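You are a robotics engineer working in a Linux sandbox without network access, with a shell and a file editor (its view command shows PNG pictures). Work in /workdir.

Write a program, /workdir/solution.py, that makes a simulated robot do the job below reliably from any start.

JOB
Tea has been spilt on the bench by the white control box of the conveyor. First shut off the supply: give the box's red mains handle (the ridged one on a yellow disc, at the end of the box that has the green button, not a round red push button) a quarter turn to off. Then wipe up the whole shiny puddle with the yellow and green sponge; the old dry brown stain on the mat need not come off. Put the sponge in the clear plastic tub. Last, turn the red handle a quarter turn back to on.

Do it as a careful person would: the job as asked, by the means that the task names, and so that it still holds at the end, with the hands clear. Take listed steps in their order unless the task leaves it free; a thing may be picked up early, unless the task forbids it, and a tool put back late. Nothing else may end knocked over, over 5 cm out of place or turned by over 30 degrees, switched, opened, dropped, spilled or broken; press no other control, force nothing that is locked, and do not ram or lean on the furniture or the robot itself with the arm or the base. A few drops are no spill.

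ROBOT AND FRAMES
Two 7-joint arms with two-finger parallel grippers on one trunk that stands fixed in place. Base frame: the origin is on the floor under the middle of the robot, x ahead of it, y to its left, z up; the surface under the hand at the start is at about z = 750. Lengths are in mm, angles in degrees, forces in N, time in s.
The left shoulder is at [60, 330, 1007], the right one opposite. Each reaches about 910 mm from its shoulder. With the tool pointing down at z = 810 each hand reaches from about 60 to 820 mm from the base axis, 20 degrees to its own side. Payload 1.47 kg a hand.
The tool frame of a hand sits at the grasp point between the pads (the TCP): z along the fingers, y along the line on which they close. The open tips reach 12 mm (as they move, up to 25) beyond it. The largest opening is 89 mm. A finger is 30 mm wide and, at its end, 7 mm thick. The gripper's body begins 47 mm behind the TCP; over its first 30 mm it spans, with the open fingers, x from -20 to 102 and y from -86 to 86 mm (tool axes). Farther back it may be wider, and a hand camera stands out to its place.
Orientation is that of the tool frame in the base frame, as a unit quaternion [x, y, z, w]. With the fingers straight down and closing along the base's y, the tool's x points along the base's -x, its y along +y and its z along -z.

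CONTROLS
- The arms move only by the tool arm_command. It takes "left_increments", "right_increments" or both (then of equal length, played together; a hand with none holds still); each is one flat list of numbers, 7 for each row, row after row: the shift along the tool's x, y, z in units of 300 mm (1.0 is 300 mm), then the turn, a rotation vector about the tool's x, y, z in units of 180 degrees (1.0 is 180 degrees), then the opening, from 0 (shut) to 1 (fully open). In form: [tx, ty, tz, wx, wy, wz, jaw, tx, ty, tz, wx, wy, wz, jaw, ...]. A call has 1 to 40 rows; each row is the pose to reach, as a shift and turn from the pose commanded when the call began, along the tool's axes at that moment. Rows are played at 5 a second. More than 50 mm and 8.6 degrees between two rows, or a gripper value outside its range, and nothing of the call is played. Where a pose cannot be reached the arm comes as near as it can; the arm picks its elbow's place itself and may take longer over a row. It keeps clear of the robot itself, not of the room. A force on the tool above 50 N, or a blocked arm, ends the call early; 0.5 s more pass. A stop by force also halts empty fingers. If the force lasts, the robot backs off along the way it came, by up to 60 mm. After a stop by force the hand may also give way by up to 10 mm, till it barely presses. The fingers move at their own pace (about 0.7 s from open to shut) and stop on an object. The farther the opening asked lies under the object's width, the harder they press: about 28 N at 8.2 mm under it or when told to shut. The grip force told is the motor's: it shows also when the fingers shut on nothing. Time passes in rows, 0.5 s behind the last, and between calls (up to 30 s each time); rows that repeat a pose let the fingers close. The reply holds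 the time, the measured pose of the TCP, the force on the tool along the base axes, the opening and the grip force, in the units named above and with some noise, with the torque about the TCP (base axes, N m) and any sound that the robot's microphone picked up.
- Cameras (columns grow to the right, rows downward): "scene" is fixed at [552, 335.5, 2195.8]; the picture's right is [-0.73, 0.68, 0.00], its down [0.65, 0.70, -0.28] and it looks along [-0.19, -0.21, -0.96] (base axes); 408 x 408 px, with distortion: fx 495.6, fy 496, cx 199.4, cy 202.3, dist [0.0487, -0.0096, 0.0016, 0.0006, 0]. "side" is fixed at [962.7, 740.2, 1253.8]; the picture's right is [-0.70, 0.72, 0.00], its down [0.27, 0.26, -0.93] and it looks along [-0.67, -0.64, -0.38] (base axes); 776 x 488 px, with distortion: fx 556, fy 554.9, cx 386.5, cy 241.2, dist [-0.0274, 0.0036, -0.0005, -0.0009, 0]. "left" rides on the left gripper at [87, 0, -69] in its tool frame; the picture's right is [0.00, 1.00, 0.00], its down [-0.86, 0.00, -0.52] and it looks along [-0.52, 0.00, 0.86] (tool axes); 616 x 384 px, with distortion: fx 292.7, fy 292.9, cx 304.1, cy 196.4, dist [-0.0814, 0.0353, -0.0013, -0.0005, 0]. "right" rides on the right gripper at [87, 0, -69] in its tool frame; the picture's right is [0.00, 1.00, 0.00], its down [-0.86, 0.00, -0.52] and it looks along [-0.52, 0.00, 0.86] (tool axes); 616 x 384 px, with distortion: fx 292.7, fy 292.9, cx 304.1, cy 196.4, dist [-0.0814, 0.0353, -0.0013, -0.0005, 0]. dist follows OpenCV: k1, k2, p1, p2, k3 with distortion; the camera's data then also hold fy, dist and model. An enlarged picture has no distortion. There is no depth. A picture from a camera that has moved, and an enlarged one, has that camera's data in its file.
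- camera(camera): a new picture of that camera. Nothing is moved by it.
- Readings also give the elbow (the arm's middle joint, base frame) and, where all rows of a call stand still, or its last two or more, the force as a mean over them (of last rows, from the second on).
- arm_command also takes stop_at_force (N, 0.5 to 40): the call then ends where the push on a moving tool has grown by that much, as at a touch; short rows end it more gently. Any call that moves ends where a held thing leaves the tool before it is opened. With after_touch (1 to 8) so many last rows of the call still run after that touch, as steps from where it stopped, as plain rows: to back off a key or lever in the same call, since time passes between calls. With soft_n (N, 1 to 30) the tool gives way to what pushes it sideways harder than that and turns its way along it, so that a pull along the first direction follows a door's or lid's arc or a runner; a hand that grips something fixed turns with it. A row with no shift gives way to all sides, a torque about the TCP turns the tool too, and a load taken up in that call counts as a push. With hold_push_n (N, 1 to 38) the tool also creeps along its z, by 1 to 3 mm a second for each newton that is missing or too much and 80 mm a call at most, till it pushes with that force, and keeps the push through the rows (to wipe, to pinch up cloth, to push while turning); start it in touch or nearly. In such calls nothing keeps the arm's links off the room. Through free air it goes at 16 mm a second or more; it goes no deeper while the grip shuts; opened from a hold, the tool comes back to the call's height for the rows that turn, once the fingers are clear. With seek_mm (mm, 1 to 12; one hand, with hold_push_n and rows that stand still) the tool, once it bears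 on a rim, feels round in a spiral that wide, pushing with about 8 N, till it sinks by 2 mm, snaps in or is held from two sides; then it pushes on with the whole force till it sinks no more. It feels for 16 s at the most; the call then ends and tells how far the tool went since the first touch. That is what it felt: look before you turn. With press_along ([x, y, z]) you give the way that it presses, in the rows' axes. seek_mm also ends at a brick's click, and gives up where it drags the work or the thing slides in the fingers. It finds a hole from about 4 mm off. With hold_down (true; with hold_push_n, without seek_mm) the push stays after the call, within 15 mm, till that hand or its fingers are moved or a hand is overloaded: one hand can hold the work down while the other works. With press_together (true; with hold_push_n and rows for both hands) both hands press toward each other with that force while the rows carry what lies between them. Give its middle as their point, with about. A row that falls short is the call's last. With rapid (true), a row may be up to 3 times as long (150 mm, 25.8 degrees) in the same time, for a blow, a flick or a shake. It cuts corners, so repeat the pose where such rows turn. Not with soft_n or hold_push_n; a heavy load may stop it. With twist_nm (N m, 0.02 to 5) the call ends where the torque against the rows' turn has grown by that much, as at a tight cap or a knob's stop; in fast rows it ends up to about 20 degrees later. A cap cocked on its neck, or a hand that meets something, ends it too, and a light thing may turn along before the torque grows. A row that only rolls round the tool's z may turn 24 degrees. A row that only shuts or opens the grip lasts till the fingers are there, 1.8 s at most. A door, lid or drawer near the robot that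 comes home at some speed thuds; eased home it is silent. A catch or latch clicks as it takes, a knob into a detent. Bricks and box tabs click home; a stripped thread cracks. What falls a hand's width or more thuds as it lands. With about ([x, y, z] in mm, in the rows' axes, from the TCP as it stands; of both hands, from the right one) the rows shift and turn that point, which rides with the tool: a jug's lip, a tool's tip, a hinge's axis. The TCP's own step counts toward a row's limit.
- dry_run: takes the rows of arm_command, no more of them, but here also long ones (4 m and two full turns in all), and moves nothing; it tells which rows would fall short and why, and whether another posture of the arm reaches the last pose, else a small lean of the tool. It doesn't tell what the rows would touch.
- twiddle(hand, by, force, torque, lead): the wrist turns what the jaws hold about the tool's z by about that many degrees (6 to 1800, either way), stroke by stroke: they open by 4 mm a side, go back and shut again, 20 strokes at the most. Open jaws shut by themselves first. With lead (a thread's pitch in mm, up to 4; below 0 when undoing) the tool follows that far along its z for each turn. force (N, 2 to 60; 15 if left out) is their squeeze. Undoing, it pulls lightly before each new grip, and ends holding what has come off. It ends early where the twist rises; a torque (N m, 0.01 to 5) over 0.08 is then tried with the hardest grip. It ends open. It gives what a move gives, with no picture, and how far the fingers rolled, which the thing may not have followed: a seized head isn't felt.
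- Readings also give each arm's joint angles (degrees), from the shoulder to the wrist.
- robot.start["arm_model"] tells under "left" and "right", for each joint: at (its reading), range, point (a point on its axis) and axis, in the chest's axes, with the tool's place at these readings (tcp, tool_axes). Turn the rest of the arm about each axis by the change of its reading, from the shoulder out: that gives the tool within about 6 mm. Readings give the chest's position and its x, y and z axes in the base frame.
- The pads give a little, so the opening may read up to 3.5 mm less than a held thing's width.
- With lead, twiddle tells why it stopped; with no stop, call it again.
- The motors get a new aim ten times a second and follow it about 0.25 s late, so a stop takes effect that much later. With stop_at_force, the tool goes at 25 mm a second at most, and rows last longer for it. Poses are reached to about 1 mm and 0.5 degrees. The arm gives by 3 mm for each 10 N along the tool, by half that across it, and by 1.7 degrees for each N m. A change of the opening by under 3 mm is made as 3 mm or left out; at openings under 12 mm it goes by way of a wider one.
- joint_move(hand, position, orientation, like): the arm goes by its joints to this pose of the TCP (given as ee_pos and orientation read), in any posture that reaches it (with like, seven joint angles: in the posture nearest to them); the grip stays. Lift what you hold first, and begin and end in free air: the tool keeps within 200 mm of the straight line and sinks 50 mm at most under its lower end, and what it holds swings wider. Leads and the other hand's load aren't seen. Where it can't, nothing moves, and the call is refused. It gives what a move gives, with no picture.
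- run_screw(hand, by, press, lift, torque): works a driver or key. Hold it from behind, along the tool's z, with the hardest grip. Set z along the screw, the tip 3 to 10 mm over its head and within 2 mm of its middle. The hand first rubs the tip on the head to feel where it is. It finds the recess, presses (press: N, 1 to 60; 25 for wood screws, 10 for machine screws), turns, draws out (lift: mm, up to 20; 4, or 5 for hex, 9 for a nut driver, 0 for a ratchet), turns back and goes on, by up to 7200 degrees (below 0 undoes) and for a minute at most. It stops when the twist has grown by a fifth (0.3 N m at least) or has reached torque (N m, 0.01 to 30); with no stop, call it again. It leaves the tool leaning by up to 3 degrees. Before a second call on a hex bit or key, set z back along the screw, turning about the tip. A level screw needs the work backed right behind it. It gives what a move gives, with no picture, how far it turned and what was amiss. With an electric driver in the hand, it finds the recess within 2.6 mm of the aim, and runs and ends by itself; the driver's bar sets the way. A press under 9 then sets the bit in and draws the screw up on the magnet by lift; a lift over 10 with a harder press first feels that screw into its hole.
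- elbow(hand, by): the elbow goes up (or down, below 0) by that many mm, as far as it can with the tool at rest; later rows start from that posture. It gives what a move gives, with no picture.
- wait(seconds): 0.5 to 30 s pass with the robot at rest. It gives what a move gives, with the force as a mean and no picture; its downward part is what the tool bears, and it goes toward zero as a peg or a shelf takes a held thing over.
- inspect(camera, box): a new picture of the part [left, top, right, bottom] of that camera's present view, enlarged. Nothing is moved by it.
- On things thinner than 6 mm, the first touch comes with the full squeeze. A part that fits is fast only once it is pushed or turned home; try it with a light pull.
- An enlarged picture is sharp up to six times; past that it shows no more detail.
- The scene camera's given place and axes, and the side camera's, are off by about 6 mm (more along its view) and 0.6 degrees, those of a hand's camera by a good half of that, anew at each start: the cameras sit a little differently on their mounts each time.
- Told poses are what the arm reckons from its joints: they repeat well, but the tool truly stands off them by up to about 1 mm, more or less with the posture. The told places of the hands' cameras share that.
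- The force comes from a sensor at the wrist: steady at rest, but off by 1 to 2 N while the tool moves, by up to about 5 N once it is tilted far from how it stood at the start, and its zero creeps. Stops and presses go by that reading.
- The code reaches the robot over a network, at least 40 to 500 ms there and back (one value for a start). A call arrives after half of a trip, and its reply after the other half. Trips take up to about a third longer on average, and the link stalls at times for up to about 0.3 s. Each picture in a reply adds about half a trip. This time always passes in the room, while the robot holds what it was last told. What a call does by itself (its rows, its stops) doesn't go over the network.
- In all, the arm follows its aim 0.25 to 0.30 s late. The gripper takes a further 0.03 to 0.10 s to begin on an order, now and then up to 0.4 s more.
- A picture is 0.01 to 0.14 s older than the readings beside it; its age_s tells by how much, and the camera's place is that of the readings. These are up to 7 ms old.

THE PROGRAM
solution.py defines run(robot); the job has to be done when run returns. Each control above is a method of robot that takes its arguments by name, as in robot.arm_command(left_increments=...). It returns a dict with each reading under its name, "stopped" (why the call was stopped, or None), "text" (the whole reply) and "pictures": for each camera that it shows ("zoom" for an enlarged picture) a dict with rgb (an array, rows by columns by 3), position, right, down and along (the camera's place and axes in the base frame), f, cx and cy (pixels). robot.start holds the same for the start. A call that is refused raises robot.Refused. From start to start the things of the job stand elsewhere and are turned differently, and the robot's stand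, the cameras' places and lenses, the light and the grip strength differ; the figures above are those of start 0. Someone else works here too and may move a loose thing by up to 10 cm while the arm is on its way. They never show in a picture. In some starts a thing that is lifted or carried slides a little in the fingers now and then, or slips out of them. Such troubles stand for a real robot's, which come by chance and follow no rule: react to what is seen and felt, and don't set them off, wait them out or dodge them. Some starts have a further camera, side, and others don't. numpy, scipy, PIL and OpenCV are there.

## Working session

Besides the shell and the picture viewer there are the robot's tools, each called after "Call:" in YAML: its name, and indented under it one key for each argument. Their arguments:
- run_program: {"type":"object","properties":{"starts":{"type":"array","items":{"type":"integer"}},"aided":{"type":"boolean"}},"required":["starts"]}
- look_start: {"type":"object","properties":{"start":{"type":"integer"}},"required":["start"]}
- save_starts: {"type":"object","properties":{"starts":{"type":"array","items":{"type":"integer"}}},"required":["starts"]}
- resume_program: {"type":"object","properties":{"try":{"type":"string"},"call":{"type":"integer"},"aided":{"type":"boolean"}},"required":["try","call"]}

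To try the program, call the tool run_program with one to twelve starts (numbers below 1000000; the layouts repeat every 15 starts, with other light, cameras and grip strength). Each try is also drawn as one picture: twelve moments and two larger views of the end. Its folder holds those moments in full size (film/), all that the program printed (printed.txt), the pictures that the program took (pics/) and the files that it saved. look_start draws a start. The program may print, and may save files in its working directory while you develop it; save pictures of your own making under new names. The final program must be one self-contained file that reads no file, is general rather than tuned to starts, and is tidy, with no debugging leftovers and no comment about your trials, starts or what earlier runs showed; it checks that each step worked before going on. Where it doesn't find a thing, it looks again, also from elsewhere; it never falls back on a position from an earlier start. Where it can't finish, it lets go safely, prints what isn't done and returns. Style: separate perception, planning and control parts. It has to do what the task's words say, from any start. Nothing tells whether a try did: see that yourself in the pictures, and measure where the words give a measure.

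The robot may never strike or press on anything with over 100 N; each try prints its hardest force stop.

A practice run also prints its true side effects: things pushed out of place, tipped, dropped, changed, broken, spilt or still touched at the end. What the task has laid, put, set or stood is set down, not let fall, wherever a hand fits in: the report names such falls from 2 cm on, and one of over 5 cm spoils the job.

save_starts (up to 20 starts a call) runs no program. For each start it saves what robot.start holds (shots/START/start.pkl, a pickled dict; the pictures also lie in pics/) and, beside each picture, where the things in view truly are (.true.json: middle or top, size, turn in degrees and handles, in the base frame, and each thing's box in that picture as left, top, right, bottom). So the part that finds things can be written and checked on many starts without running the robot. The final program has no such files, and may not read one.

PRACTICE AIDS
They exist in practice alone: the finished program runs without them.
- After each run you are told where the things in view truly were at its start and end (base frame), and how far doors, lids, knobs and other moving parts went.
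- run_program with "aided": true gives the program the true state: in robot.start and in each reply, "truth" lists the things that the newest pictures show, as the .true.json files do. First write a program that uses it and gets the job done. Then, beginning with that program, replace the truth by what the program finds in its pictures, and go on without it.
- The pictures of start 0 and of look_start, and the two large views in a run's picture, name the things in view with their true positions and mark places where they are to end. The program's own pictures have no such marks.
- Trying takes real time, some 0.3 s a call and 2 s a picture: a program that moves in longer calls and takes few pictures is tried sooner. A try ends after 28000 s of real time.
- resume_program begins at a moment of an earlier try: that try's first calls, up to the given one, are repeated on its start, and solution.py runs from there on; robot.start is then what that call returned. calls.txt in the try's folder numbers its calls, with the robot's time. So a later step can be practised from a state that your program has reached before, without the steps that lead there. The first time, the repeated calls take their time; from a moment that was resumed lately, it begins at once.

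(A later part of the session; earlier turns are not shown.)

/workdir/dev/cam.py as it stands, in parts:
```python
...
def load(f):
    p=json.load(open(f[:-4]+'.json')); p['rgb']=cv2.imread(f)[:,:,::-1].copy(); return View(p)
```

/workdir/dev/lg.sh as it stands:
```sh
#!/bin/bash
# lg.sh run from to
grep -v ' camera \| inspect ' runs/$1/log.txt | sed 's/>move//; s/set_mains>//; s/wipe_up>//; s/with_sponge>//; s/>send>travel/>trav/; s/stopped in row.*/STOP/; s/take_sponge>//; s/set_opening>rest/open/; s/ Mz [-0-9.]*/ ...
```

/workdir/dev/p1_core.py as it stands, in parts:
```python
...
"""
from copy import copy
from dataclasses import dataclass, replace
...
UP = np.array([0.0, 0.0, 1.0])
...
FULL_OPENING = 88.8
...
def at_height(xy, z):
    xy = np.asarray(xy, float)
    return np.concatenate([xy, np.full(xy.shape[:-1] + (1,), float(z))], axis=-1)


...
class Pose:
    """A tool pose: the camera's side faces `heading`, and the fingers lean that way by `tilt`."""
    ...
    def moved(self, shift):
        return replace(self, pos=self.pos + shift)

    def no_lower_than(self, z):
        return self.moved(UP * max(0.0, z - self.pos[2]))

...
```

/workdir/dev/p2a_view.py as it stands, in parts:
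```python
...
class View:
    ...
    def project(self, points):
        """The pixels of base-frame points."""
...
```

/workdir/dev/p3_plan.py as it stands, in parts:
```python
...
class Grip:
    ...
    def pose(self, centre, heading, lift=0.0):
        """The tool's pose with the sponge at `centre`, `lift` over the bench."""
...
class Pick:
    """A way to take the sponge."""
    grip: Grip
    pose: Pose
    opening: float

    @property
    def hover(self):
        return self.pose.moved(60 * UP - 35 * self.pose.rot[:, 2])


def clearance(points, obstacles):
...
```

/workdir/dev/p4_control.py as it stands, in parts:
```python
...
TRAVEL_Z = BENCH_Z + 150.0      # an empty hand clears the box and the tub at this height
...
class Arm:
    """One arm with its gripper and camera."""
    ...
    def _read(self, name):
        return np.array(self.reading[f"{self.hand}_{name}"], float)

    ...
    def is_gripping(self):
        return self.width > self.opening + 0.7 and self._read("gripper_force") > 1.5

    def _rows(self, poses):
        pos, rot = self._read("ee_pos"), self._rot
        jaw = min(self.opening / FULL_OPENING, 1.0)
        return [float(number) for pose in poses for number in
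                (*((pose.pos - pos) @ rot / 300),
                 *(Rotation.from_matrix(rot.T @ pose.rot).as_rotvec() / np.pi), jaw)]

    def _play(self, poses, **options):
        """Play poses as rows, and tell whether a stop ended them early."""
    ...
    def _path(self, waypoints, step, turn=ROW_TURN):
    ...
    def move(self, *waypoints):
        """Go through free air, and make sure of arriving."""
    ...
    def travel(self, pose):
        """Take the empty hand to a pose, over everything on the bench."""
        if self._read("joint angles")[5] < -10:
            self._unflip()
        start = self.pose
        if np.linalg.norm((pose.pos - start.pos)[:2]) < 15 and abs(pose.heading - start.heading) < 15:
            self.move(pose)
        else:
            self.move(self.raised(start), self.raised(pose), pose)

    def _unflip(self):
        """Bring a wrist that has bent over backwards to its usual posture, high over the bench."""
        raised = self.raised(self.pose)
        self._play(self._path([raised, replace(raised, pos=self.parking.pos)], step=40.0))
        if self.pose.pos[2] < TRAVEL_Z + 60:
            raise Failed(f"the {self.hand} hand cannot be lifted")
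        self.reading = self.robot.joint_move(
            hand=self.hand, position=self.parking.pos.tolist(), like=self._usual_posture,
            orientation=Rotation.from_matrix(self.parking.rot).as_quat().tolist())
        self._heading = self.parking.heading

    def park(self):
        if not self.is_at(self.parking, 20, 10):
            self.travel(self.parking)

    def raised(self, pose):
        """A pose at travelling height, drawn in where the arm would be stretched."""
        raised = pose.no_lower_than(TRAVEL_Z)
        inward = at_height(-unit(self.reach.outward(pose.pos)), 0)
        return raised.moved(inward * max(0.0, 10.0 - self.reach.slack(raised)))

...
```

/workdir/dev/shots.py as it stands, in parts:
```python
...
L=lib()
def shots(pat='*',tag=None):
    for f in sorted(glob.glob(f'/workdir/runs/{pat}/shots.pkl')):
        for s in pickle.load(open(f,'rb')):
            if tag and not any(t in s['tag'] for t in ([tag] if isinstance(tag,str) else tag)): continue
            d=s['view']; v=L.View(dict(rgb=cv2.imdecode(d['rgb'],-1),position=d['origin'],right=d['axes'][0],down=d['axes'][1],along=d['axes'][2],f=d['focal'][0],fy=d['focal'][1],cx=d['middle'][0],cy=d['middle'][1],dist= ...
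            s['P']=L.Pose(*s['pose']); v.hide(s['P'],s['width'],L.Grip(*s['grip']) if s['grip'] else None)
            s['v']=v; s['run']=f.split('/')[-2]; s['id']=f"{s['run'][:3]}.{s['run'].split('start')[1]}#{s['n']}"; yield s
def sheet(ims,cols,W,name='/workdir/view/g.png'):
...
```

```bash
cd /workdir; bash dev/lg.sh 010_start9 28 110; echo; bash dev/lg.sh 010_start12 36 80
```

```text
32 t61 l [571.9, 209.9, 1110.8] h-13 t25 F [-0.8, -0.8, 1.3] w 88.7 0.1 j [0, 52, 0] locate_tub>locate>view_of>trav  
       find_tub -> (([672., 308.]), 101.0, )
34 t64 l [622.2, 310.4, 960.0] h-2 t25 F [-0.6, -0.5, 0.5] w 88.7 0.2 j [0, 27, 0] locate_tub>locate>view_of>trav  
       find_tub -> (([672., 308.]), 101.0, )
       find_sponge -> (([632., 107.]), 170.3, )
       find_spill -> (([618., -27.]), 0, '')
36 t68 l [576.0, -0.2, 960.7] h-33 t25 F [-0.7, -0.4, 1.6] w 88.7 0.0 j [-3, 30, 2] locate_spill>locate>view_of>trav  
       find_spill -> (([618., -27.]), 0, '')
38 t70 l [585.7, 125.1, 960.2] h-21 t25 F [-0.5, -0.3, 1.2] w 88.7 0.1 j [0, 27, 0] locate_sponge>locate>view_of>trav  
       find_sponge -> (([632., 107.]), 170.3, )
40 t73 l [619.0, 108.9, 880.5] h-9 t15 F [-0.1, 0.3, 0.7] w 88.7 0.2 j [-4, 35, 15] grasp>trav  
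       find_sponge -> (([632., 107.]), 170.3, )
42 t75 l [629.0, 108.2, 822.5] h-9 t15 F [0.1, -0.3, 0.5] w 88.7 0.0 j [-4, 28, 16] grasp  
43 t76 l [629.0, 108.1, 822.9] h-9 t15 F [0.2, -0.3, 0.6] w 88.7 0.0 j [-4, 28, 16] grasp>feel>rest  
44 t79 l [628.2, 107.3, 786.5] h-10 t15 F [-0.2, -0.3, 0.3] w 88.7 0.0 j [-4, 23, 16] grasp>feel  
46 t81 l [629.1, 107.0, 789.9] h-10 t15 F [-1.8, 0.2, 4.5] w 45.6 7.0 j [-4, 23, 16] grasp>open  
47 t84 l [635.7, 37.6, 804.0] h-33 t15 F [-0.1, 0.0, 0.9] w 43.9 5.9 j [-4, 30, -3] wipe>carry  
      truth sponge [640.0, 35.0, 776.0] 
48 t85 l [635.7, 37.6, 804.1] h-33 t15 F [-0.2, 0.0, 1.0] w 68.0 0.2 j [-4, 30, -3] recover>open  
      truth sponge [640.0, 34.0, 766.0] 
49 t87 l [635.4, 37.8, 899.2] h-33 t15 F [0.0, 0.5, 0.8] w 68.0 0.0 j [-3, 42, -4] recover  
50 t90 l [622.5, 309.6, 961.2] h-2 t25 F [-0.7, -0.3, 0.5] w 68.0 0.0 j [0, 27, 0] locate_tub>locate>view_of>trav  
51 t91 l [622.7, 309.3, 961.1] h-2 t25 F [-0.8, -0.6, 0.6] w 88.7 0.0 j [0, 27, 0] recover>locate_tub>locate>view_of>open  
       find_tub -> (([672., 308.]), 101.0, )
53 t94 l [592.0, 60.3, 960.8] h-27 t25 F [-0.7, -0.1, 1.1] w 88.7 0.1 j [-3, 29, 2] locate_sponge>locate>view_of>trav  
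       find_sponge -> (([640.,  34.]), 146.8, )
55 t97 l [629.2, 40.6, 880.8] h-33 t15 F [-0.4, 0.1, 0.9] w 88.7 0.1 j [-3, 38, -4] grasp>trav  
       find_sponge -> (([640.,  34.]), 146.8, )
57 t99 l [636.9, 36.1, 822.6] h-33 t15 F [-0.1, -0.2, 1.2] w 88.7 0.1 j [-5, 31, -3] grasp  
58 t100 l [637.1, 36.6, 821.8] h-33 t15 F [-0.4, -0.2, 0.9] w 88.7 0.0 j [-5, 32, -3] grasp>feel>rest  
59 t102 l [636.4, 35.4, 787.3] h-33 t15 F [-0.1, -0.3, 1.1] w 88.7 0.0 j [-5, 27, -3] grasp>feel  
61 t104 l [637.4, 35.3, 790.9] h-33 t15 F [-1.0, 0.5, 4.7] w 45.6 6.3 j [-6, 28, -2] grasp>open  
62 t106 l [635.7, 37.7, 803.8] h-33 t15 F [-0.2, 0.1, 1.1] w 45.2 5.1 j [-5, 29, -3] wipe>carry  
      truth sponge [640.0, 35.0, 776.0] 
63 t107 l [636.6, 36.5, 806.5] h-33 t15 F [-0.3, 0.2, 0.0] w 45.2 4.4 j [-5, 30, -2] wipe>carry  
64 t108 l [636.5, 36.6, 806.6] h-33 t15 F [-0.4, 0.3, 0.2] w 45.2 5.0 j [-5, 30, -2] wipe>rest  
65 t110 l [636.5, 36.6, 806.4] h-33 t15 F [-0.3, -0.1, 0.8] w 45.2 4.9 j [-5, 30, -3] wipe>feel>rest  
66 t112 l [636.9, 36.3, 793.5] h-33 t15 F [-0.3, 0.1, 2.3] w 45.2 6.4 j [-5, 28, -2] wipe>feel STOP
      truth sponge [641.0, 34.0, 767.0] 
67 t113 l [636.8, 36.5, 793.4] h-33 t15 F [0.0, 0.1, 2.5] w 45.2 5.3 j [-5, 28, -2] wipe>feel>rest  
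68 t114 l [636.4, 37.8, 793.0] h-32 t15 F [0.1, -0.9, 2.8] w 45.2 6.3 j [-5, 27, -2] wipe>rub  
69 t115 l [636.7, 37.0, 792.3] h-33 t15 F [-0.3, 0.0, 3.3] w 45.6 6.7 j [-5, 28, -2] wipe>rub  
70 t119 l [571.5, -63.4, 789.6] h-33 t15 F [2.2, 3.7, 5.0] w 45.6 6.6 j [-9, 27, 12] wipe>rub  
      truth sponge [577.0, -63.0, 766.0] 
71 t122 l [631.4, 27.7, 788.6] h-33 t15 F [-3.0, -3.9, 5.3] w 45.6 6.3 j [-5, 27, -2] wipe>rub  
      truth sponge [633.0, 22.0, 766.0] 
72 t124 l [662.4, 23.3, 788.8] h-33 t15 F [-4.8, 0.1, 5.6] w 45.6 6.6 j [-6, 32, -2] wipe>rub  
      truth sponge [662.0, 20.0, 766.0] 
73 t127 l [602.1, -78.5, 788.7] h-32 t15 F [2.1, 4.3, 5.2] w 45.6 6.7 j [-9, 32, 11] wipe>rub  
      truth sponge [608.0, -77.0, 766.0] 
74 t130 l [656.6, 9.6, 788.5] h-33 t15 F [-2.7, -4.0, 5.3] w 45.6 6.6 j [-5, 31, -2] wipe>rub  
      truth sponge [658.0, 3.0, 766.0] 
75 t132 l [640.0, 39.6, 789.9] h-32 t16 F [1.6, -4.1, 4.9] w 45.6 6.1 j [-6, 26, -2] wipe>rub  
      truth sponge [646.0, 34.0, 766.0] 
76 t136 l [571.1, -61.1, 789.2] h-32 t15 F [1.9, 3.3, 5.1] w 45.6 6.1 j [-9, 28, 12] wipe>rub  
      truth sponge [577.0, -61.0, 766.0] 
77 t139 l [631.7, 28.1, 788.8] h-33 t15 F [-2.7, -4.0, 5.2] w 45.6 6.3 j [-5, 28, -2] wipe>rub  
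      truth sponge [633.0, 22.0, 766.0] 
78 t141 l [662.0, 23.5, 788.9] h-33 t14 F [-5.5, 0.5, 5.4] w 45.6 6.9 j [-6, 32, -2] wipe>rub  
      truth sponge [662.0, 21.0, 766.0] 
79 t144 l [601.9, -79.4, 789.3] h-32 t15 F [1.8, 3.6, 4.8] w 45.6 6.3 j [-9, 32, 11] wipe>rub  
      truth sponge [608.0, -79.0, 766.0] 
80 t147 l [657.2, 10.5, 788.6] h-33 t15 F [-2.4, -4.3, 5.2] w 45.6 6.5 j [-6, 31, -2] wipe>rub  
      truth sponge [659.0, 4.0, 766.0] 
81 t149 l [660.0, 16.5, 813.8] h-33 t15 F [-0.1, -0.4, 0.6] w 45.2 4.6 j [-6, 34, -2] wipe  
      truth sponge [664.0, 14.0, 786.0] 
82 t150 l [657.0, 10.2, 815.9] h-33 t15 F [-0.4, -0.2, 0.3] w 45.2 5.3 j [-6, 34, -1] wipe  
      truth sponge [661.0, 7.0, 788.0] 
83 t152 l [614.1, 94.2, 842.7] h-23 t15 F [0.6, -0.4, 0.6] w 45.2 5.2 j [-4, 29, 3] wipe>loaded_view>carry  
      truth sponge [619.0, 92.0, 815.0] 
       is_wet -> False
85 t156 l [671.5, 312.5, 869.3] h-79 t15 F [0.5, 0.1, 1.4] w 45.2 5.2 j [5, 54, -84] put_away>stow>hover_over_tub>carry  
      truth sponge [672.0, 308.0, 841.0] 
       find_tub -> (([672., 308.]), 101.0, )
87 t158 l [671.4, 310.5, 869.1] h-79 t15 F [0.0, 0.3, 1.0] w 45.2 5.4 j [5, 54, -84] put_away>stow  
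88 t159 l [671.9, 310.3, 869.2] h-79 t15 F [0.2, 0.2, 1.2] w 45.2 5.5 j [5, 54, -84] put_away>stow>set_down>feel>rest  
89 t164 l [671.8, 310.7, 797.4] h-79 t15 F [0.6, 0.2, 3.1] w 45.2 5.8 j [5, 45, -86] put_away>stow>set_down>feel STOP
      truth sponge [673.0, 306.0, 771.0] 
90 t165 l [671.7, 310.8, 797.6] h-79 t15 F [0.6, 0.2, 2.9] w 45.2 5.6 j [5, 46, -86] put_away>stow>set_down>feel>rest  
91 t166 l [671.6, 310.9, 796.6] h-79 t15 F [0.0, 0.0, 1.0] w 68.3 0.1 j [5, 46, -86] stow>set_down>let_go>open  
92 t167 l [670.2, 311.0, 875.0] h-79 t15 F [0.4, 0.0, 1.1] w 68.3 0.1 j [6, 54, -84] put_away>stow>set_down  
93 t171 l [622.5, 310.0, 960.6] h-2 t25 F [-0.4, -0.6, 0.5] w 68.3 0.0 j [-1, 28, 0] locate_sponge>locate>view_of>trav  
94 t172 l [622.8, 309.8, 960.5] h-2 t25 F [-0.6, -0.2, 0.8] w 88.7 0.1 j [-2, 28, 1] stow>locate_sponge>locate>view_of>open  

38 t58 l [856.7, 263.4, 958.4] h-5 t29 F [-0.2, -0.4, 0.4] w 89.0 0.0 j [5, 46, -2] locate_sponge>locate>view_of>trav  
       find_sponge -> (([927., 257.]), -131.4, )
40 t62 l [875.0, 219.0, 860.0] h29 t60 F [-0.2, -0.3, 0.6] w 89.0 0.1 j [0, 16, 68] fetch>grasp>trav  
       find_sponge -> (([927., 257.]), -131.4, )
42 t63 l [900.3, 232.7, 818.9] h29 t60 F [0.0, -0.1, 0.3] w 89.0 0.0 j [0, 19, 69] fetch>grasp  
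43 t64 l [900.1, 233.4, 818.6] h29 t60 F [-0.1, -0.3, 0.5] w 89.0 0.1 j [0, 19, 69] fetch>grasp>feel>rest  
44 t66 l [900.7, 232.5, 783.2] h29 t60 F [0.1, -0.2, 0.3] w 89.0 0.1 j [0, 20, 72] fetch>grasp>feel  
46 t68 l [900.3, 231.8, 785.0] h29 t60 F [-1.8, -1.1, 2.9] w 42.9 6.5 j [0, 19, 72] fetch>grasp>open  
47 t69 l [900.4, 232.8, 783.0] h29 t60 F [0.2, -0.1, 0.3] w 89.0 0.0 j [0, 19, 72] fetch>grasp>open  
48 t70 l [874.6, 218.5, 860.8] h29 t60 F [-0.3, -0.5, 0.2] w 89.0 0.1 j [0, 16, 67] fetch>grasp  
49 t73 l [857.6, 263.1, 956.8] h-5 t29 F [0.0, -0.1, 0.4] w 89.0 0.1 j [4, 46, -1] locate_sponge>locate>view_of>trav  
       find_sponge -> (([929., 258.]), -131.4, )
51 t76 l [883.5, 229.0, 860.3] h28 t60 F [-0.2, -0.2, 0.4] w 89.0 0.1 j [-3, 16, 67] fetch>grasp>trav  
       find_sponge -> (([929., 258.]), -131.4, )
53 t77 l [911.0, 242.2, 819.2] h29 t60 F [0.1, -0.6, 0.9] w 89.0 0.0 j [-2, 22, 70] fetch>grasp  
54 t78 l [910.8, 243.4, 818.5] h29 t60 F [-0.1, 0.1, 0.3] w 89.0 0.1 j [-2, 22, 70] fetch>grasp>feel>rest  
55 t80 l [911.1, 243.0, 783.5] h29 t60 F [-0.3, -0.5, 0.6] w 89.0 0.1 j [-1, 23, 72] fetch>grasp>feel  
57 t82 l [911.2, 242.0, 785.8] h29 t60 F [-2.1, -0.5, 3.3] w 46.4 6.3 j [-1, 23, 72] fetch>grasp>open  
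58 t85 l [785.1, 416.6, 801.1] h6 t60 F [-0.3, -0.4, 0.5] w 45.4 5.1 j [-23, -40, 52] fetch>carry  
      truth sponge [812.0, 425.0, 779.0] 
59 t86 l [785.6, 416.6, 801.2] h6 t60 F [-0.4, -0.3, 0.5] w 45.4 4.8 j [-23, -40, 52] fetch>set_down>feel>rest  
60 t88 l [786.2, 416.1, 787.3] h6 t60 F [0.0, 0.0, 2.4] w 46.1 5.2 j [-22, -41, 51] fetch>set_down>feel STOP
      truth sponge [813.0, 424.0, 767.0] 
61 t89 l [785.3, 415.9, 787.1] h6 t60 F [0.5, 0.3, 2.8] w 46.1 5.5 j [-21, -41, 51] fetch>set_down>feel>rest  
62 t90 l [785.1, 415.6, 786.4] h7 t60 F [0.0, 0.0, 0.5] w 89.0 0.0 j [-21, -40, 51] fetch>set_down>let_go>open  
      truth sponge [809.0, 425.0, 766.0] 
63 t91 l [785.3, 415.8, 864.9] h7 t60 F [0.1, 0.1, 0.6] w 89.0 0.1 j [-30, -34, 52] fetch>set_down  
64 t94 l [358.9, 402.5, 1065.6] h7 t60 F [0.0, 0.0, 1.3] w 89.0 0.0 j [-103, -64, 83] locate_sponge>locate>view_of>trav>_unflip  
65 t96 l [359.9, 399.6, 1067.2] h7 t60 F [-0.1, -0.1, 0.4] w 89.0 0.1 j [-103, -64, 85] stand_clear>park>travel>_unflip  
66 joint_move stand_clear>park>travel>_unflip
67 t102 l [360.1, 400.1, 1067.2] h-0 t0 F [0.4, 0.3, 0.5] w 89.0 0.0 j [-24, 90, 14] stand_clear>park>travel  
```

```bash
cd /workdir && python - <<'E'
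import pickle,numpy as np
d=pickle.load(open('shots/12/start.pkl','rb'))
m=d['arm_model']['left']
for k in m: print(k,np.round(m[k],3).tolist())
E
sed -n 60,68p runs/010_start12/calls.txt | cut -c1-160
```

```text
at [64.55, -30.77, -25.85, 121.8, -12.95, 86.36, -137.3]
range [[-175.0, 175.0], [-116.0, 118.0], [-175.0, 175.0], [-3.0, 181.0], [-175.0, 175.0], [-95.0, 178.0], [-175.0, 175.0]]
point [[60.0, 330.0, 0.0], [60.0, 330.0, 0.0], [-4.4, 465.3, 251.8], [33.7, 438.5, 275.9], [299.9, 216.0, 330.3], [299.9, 216.0, 330.3], [355.9, 164.3, 233.4]]
axis [[0.0, 0.0, -1.0], [0.903, 0.43, 0.0], [0.22, -0.462, -0.859], [0.652, 0.725, -0.223], [-0.733, 0.678, 0.061], [0.679, 0.734, 0.001], [-0.002, 0.001, 1.0]]
60 87.8 s arm_command
61 88.8 s arm_command
62 89.9 s arm_command
63 91.1 s arm_command
64 94.5 s arm_command
65 95.7 s arm_command
66 100.9 s joint_move
67 101.7 s arm_commandTraceback (most recent call last):
  File "<stdin>", line 4, in <module>
    return _wrapfunc(a, 'round', decimals=decimals, out=out)
    return _wrapit(obj, method, *args, **kwds)
    result = getattr(arr, method)(*args, **kwds)
numpy._core._exceptions._UFuncOutputCastingError: Cannot cast ufunc 'multiply' output from dtype('float64') to dtype('bool') with casting rule 'same_kind'
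```

```bash
cd /workdir && sed -i 's/        return self.width > self.opening + 0.7 and self._read("gripper_force") > 1.5/        return self._read("gripper_force") > 1.5/' dev/p4_control.py && cat dev/p1_core.py dev/p2a_view.py dev/p3_plan.py dev/p4_control.py > solution.py && cat >> solution.py <<'E'
import pickle
def run(robot):
    st=pickle.load(open('/workdir/shots/12/start.pkl','rb'))
    class R:
        def __init__(s): s.start=dict(st); s.Refused=robot.Refused
        def __getattr__(s,n): return getattr(robot,n)
    arm=Arm(R(),'left'); arm.reading=robot.start; arm.opening=FULL_OPENING; arm._heading=0
    def show(t): print(t,np.round(arm.pose.pos),round(arm.pose.heading),round(arm.pose.tilt),np.round(arm._read('joint angles')).astype(int).tolist(),'el',np.round(arm._read('elbow')),'t',round(arm.reading['time']))
    show('start')
    def jm(pose,like):
        for i in range(3):
            try:
                arm.reading=robot.joint_move(hand='left',position=pose.pos.tolist(),like=like,orientation=Rotation.from_matrix(pose.rot).as_quat().tolist()); arm._heading=pose.heading; show(f' jm ok {i}'); return True
            except robot.Refused as e: print('  refused',str(e)[:60])
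    def flip(h):
        arm.move(Pose(np.array([850,250,950.]),0,30)); arm.move(Pose(np.array([905,240,840.]),28,60)); arm.move(Pose(np.array([785,416,830.]),h,60)); show('flipped')
    # A: untilt in place
    p=arm.pose
    arm._play(arm._path([p.no_lower_than(900),replace(p.no_lower_than(900),tilt=25)],40)); show('A untilt')
    arm._play(arm._path([arm.parking],40)); show('A park')
    jm(arm.parking,arm._usual_posture)
    for h in (6,-20,25):
        flip(h); p=arm.pose
        arm._play(arm._path([p.no_lower_than(1000)],40)); show('B up')
        jm(Pose(np.array([600,400,1050.]),0,20),arm._usual_posture) or jm(arm.parking,arm._usual_posture)
    for h in (6,-20):
        flip(h); p=arm.pose
        arm._play(arm._path([p.no_lower_than(900),Pose(np.array([880,400,930.]),5,60)],40)); show('C out')
        arm._play(arm._path([Pose(np.array([800,400,950.]),5,25)],40)); show('C back')
        if arm._read('joint angles')[5]<0: jm(arm.parking,arm._usual_posture)
E
```

```text
(no output)
```

Call:
resume_program:
  try: "010_start12"
  call: 63

```text
start 12: the program ran to its end; ended at 160 s after 29 calls; force stops 0; side effects: sponge was laid on the spill, not wiped over it; picture: runs/011_start12/film.png
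truly, at the start (base frame, mm): belt mains switch middle [670.0, -205.0, 815.0], turned to 90.0 degrees (shut 0.0, open 90.0); sponge middle [927.0, 257.0, 766.0]; clear plastic tub top [606.0, 219.0, 754.0], turned -96.0 degrees; green start button middle [670.0, -270.0, 814.0], slid to -0.0 (shut 0.0, open 4.0); red stop button middle [670.0, -325.0, 814.0], slid to -0.0 (shut 0.0, open 4.0); belt speed dial middle [670.0, -385.0, 815.0], turned to 60.0 degrees (shut 0.0, open 120.0); emergency stop middle [672.0, -455.0, 830.0], slid to 0.0 (shut 0.0, open 8.0); clear plastic tub middle [606.0, 219.0, 778.0], turned -96.0 degrees; counter reset button middle [742.0, -392.0, 814.0], slid to -0.0 (shut 0.0, open 4.0)
truly, at the end (base frame, mm): belt mains switch middle [670.0, -205.0, 815.0], turned to 0.1 degrees (shut 0.0, open 90.0); sponge middle [809.0, 425.0, 766.0]; clear plastic tub top [606.0, 219.0, 754.0], turned -96.0 degrees; dusting brush middle [860.0, 550.0, 758.0], turned -20.0 degrees; clear plastic tub middle [606.0, 219.0, 778.0], turned -96.0 degrees; cleaner spray middle [1100.0, 520.0, 885.0], turned 110.0 degrees; emergency stop middle [672.0, -455.0, 830.0], slid to 0.0 (shut 0.0, open 8.0); belt speed dial middle [670.0, -385.0, 815.0], turned to 60.0 degrees (shut 0.0, open 120.0); red stop button middle [670.0, -325.0, 814.0], slid to -0.0 (shut 0.0, open 4.0); green start button middle [670.0, -270.0, 814.0], slid to -0.0 (shut 0.0, open 4.0); digital scale middle [1000.0, 60.0, 759.0], turned -90.0 degrees; digital scale tare button middle [914.0, 5.0, 769.0], slid to -0.0 (shut 0.0, open 2.0)
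truly, parts that move: belt mains switch turns from 0 (shut) to 90 (open) degrees: 90 at the start, 0.1 to 90 on the way, 0.1 at the end; green start button slides from 0 (shut) to 4 (open) mm: -0 at the start, -0 to -0 on the way, -0 at the end; red stop button slides from 0 (shut) to 4 (open) mm: -0 at the start, -0 to -0 on the way, -0 at the end; belt speed dial turns from 0 (shut) to 120 (open) degrees: 60 at the start, 60 to 60 on the way, 60 at the end; emergency stop slides from 0 (shut) to 8 (open) mm: 0 at the start, 0 to 0 on the way, 0 at the end; counter reset button slides from 0 (shut) to 4 (open) mm: -0 at the start, -0 to -0 on the way, -0 at the end; line lamp switch turns from 0 (shut) to 90 (open) degrees: 90 at the start, 90 to 90 on the way, 90 at the end; digital scale tare button slides from 0 (shut) to 2 (open) mm: -0 at the start, -0 to -0 on the way, -0 at the end
start [785. 416. 865.] 7 60 [18, 52, -41, 102, -30, -35, 52] el [ 313.  282. 1156.] t 91
A untilt [785. 416. 900.] 7 25 [-34, 45, 38, 81, -38, 40, 21] el [ 275.  436. 1184.] t 93
A park [ 360.  399. 1065.] 0 0 [-59, -42, 32, 130, 20, 87, -35] el [-1.000e+00  1.760e+02  1.254e+03] t 96
 jm ok 0 [ 360.  400. 1067.] 0 0 [42, -45, -36, 129, -25, 90, 14] el [ -53.  472. 1243.] t 99
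flipped [784. 417. 829.] 6 60 [-5, 49, -3, 104, -4, -34, 5] el [ 315.  357. 1158.] t 107
B up [ 785.  416. 1000.] 6 60 [-8, 27, 0, 108, -7, -15, 6] el [ 239.  356. 1244.] t 109
 jm ok 0 [ 599.  400. 1050.] 0 20 [18, -3, -26, 113, 2, 50, -9] el [  98.  342. 1302.] t 111
flipped [786. 415. 830.] -20 60 [-27, 59, 6, 79, -80, -34, 47] el [ 311.  450. 1112.] t 118
B up [ 786.  415. 1000.] -20 60 [-18, 48, -9, 62, -107, -43, 94] el [ 297.  415. 1166.] t 119
 jm ok 0 [ 600.  400. 1050.] 0 20 [20, -2, -28, 112, 2, 50, -9] el [ 100.  342. 1302.] t 123
flipped [786. 415. 830.] 25 60 [33, 60, -44, 103, 11, -22, 37] el [ 309.  214. 1121.] t 131
B up [785. 417. 998.] 25 60 [38, 39, -51, 105, 6, -7, 29] el [ 250.  233. 1215.] t 133
 jm ok 0 [ 600.  399. 1050.] 0 20 [31, -3, -38, 112, 1, 50, -9] el [  99.  344. 1302.] t 135
flipped [785. 415. 830.] 6 60 [7, 51, -22, 103, -17, -35, 29] el [ 320.  318. 1152.] t 144
C out [880. 400. 930.] 5 60 [-6, 51, -4, 77, -29, -10, 29] el [ 319.  361. 1150.] t 146
C back [800. 399. 948.] 5 25 [-21, 41, 23, 74, -20, 43, 10] el [ 280.  392. 1197.] t 147
flipped [785. 414. 830.] -20 60 [12, 86, -75, 70, -36, -72, 85] el [ 357.  321. 1012.] t 154
C out [880. 402. 930.] 5 60 [-17, 54, 10, 68, -79, -2, 69] el [ 318.  401. 1138.] t 157
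C back [800. 399. 950.] 5 25 [-33, 47, 44, 72, -40, 50, 19] el [ 281.  431. 1179.] t 160
```

```bash
cd /workdir && python - <<'E'
p='dev/p4_control.py'; s=open(p).read()
a=s.index('    def _unflip(self):'); b=s.index('    def park(self):')
s=s[:a]+'''    def _unflip(self):
        """Bring a wrist that has bent over backwards to its usual posture, high over the bench."""
        start = self.raised(self.pose)
        upright = self.raised(replace(start, tilt=20.0))
        self._play(self._path([start, upright, self.raised(upright.moved(100 * UP))], step=40.0))
        for ahead in (240, 120, 0):
            if not self._is_flipped or self.pose.pos[2] < TRAVEL_Z + 60:
                return
            goal = self.parking.moved(np.array([ahead, 0, 0]))
            with suppress(self.robot.Refused):
                self.reading = self.robot.joint_move(
                    hand=self.hand, position=goal.pos.tolist(), like=self._usual_posture,
                    orientation=Rotation.from_matrix(goal.rot).as_quat().tolist())
                self._heading = goal.heading

'''+s[b:]
s=s.replace('''        if self._read("joint angles")[5] < -10:''','''        if self._is_flipped:''')
s=s.replace('''    def _rows(self''','''    @property
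    def _is_flipped(self):
        return self._read("joint angles")[5] < -5

    def _rows(self''')
open(p,'w').write(s)
p='dev/p1_core.py'; s=open(p).read()
s=s.replace('from copy import copy','from contextlib import suppress\nfrom copy import copy')
open(p,'w').write(s)
E
cat dev/p1_core.py dev/p2a_view.py dev/p3_plan.py dev/p4_control.py dev/p5_job.py dev/shim_oracle.py dev/shim_log.py > solution.py; python -c "import solution"
cd dev; python - <<'E'
from shots import *
import collections
c=collections.Counter()
for s in shots(): c[s['tag'].split('>look')[0].split('>',1)[-1][-60:]]+=1
for k,v in c.most_common(): print(v,k)
E
```

```text
62 pointer>handle_view
34 locate_handle>locate>view_of
34 locate_handle>handle_view
34 locate_tub>locate>view_of
34 with_sponge>take_sponge>grasp
25 with_sponge>take_sponge>locate_sponge>locate>view_of
17 locate_spill>locate>view_of
16 with_sponge>take_sponge>fetch>grasp
15 with_sponge>wipe>loaded_view
14 with_sponge>stow>hover_over_tub
14 with_sponge>stow>locate_sponge>locate>view_of
14 with_sponge>stow>locate_tub>locate>view_of
1 with_sponge>recover>locate_tub>locate>view_of
```

```bash
cd /workdir/dev; python - <<'E'
from shots import *
S=list(shots(tag='locate_handle>locate>'))
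sheet([(s['v'].rgb,s['id']) for s in S[0::2]][:16],4,480)
S2=list(shots(tag='pointer>handle_view'))
sheet([(s['v'].rgb,s['id']) for s in S2[0::3]][:20],4,480,'/workdir/view/h.png')
E
```

```text
(no output)
```

View /workdir/view/g.png

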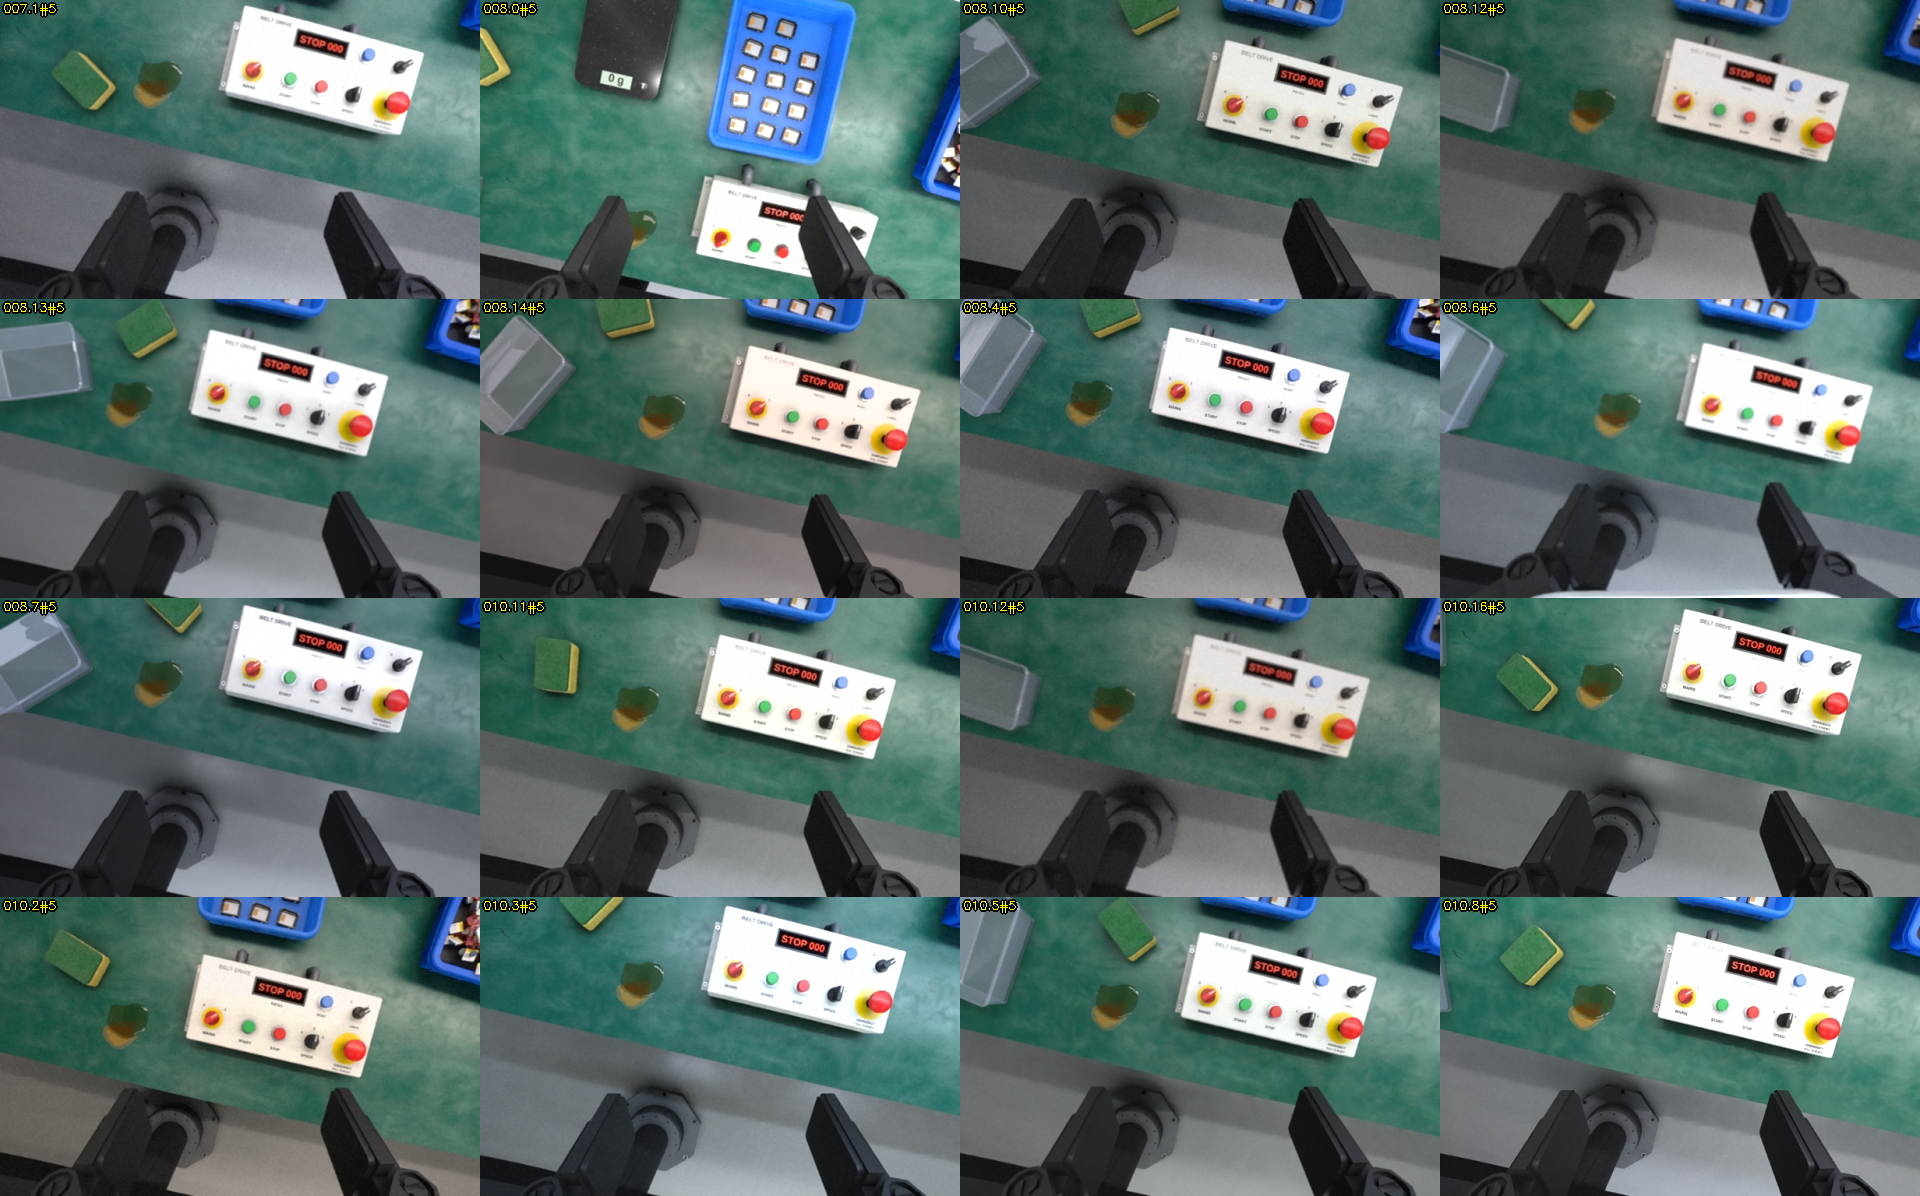

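View /workdir/view/h.png

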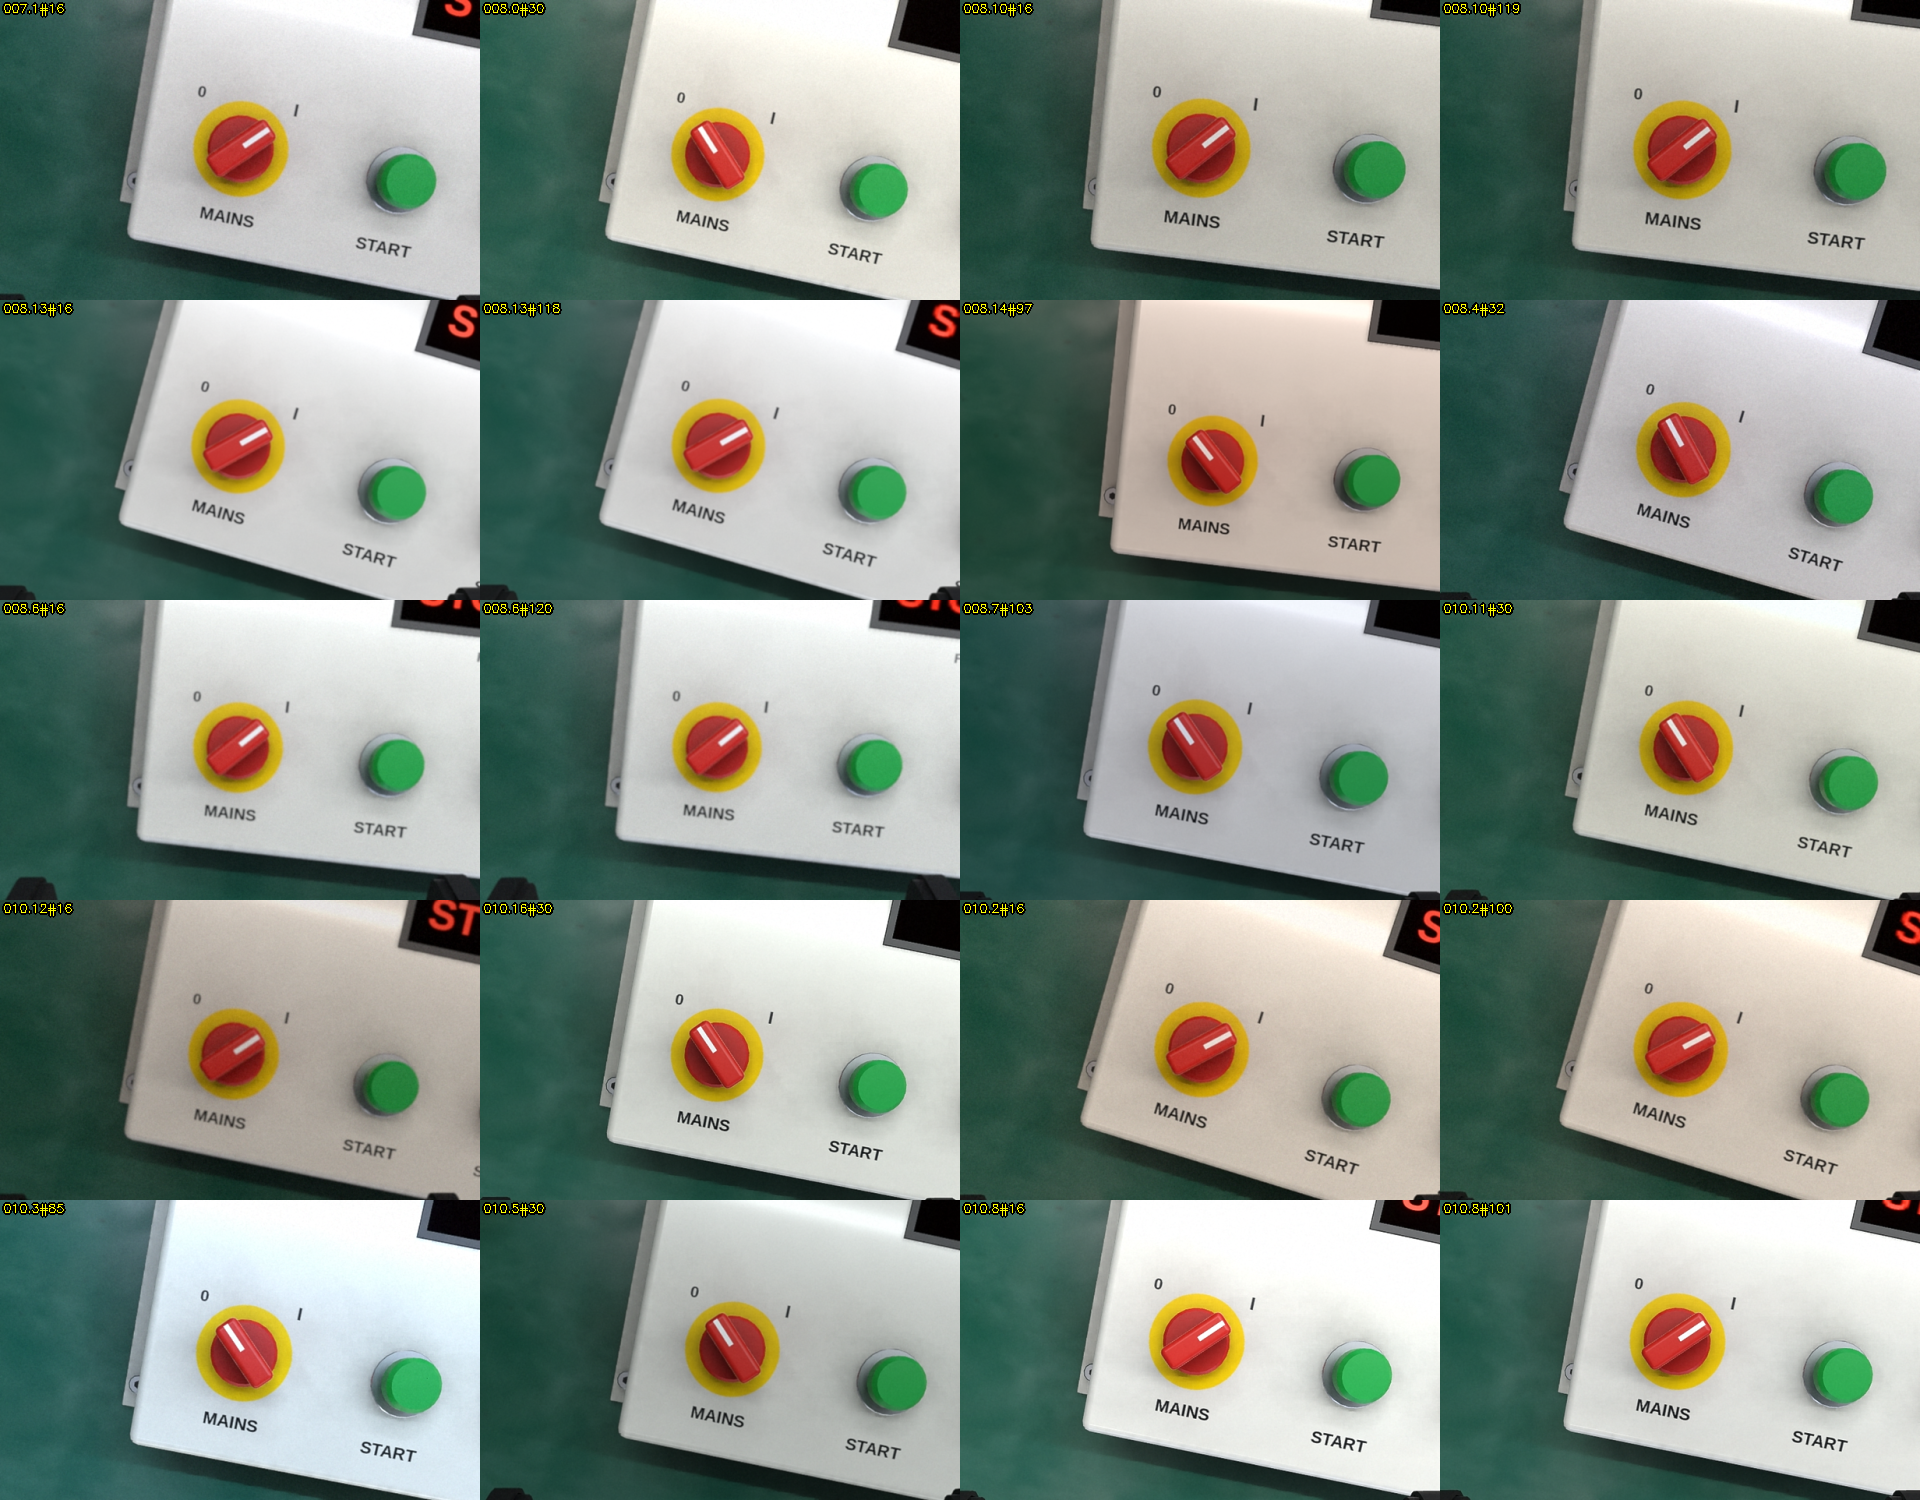

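```bash
cd /workdir/dev; python - <<'E'
from shots import *
S=list(shots(tag='locate_spill'))
def crop(s):
    v=s['v']; c=np.array(s['truth']['belt mains switch']['centre'][:2])+[-47,178]
    g=np.stack(np.meshgrid(np.arange(80,-80,-0.5),np.arange(80,-80,-0.5),indexing='ij'),-1)+c
    p=v.project(L.at_height(g,750)).astype(np.float32)
    return cv2.remap(v.rgb,p,None,cv2.INTER_LINEAR)
A={s['run']:s for s in shots(tag='loaded_view')}
ims=[]
for s in S:
    if s['run'] in A: ims+=[(crop(s),s['id']),(crop(A[s['run']]),'after')]
sheet(ims,8,240)
E
```

```text
(no output)
```

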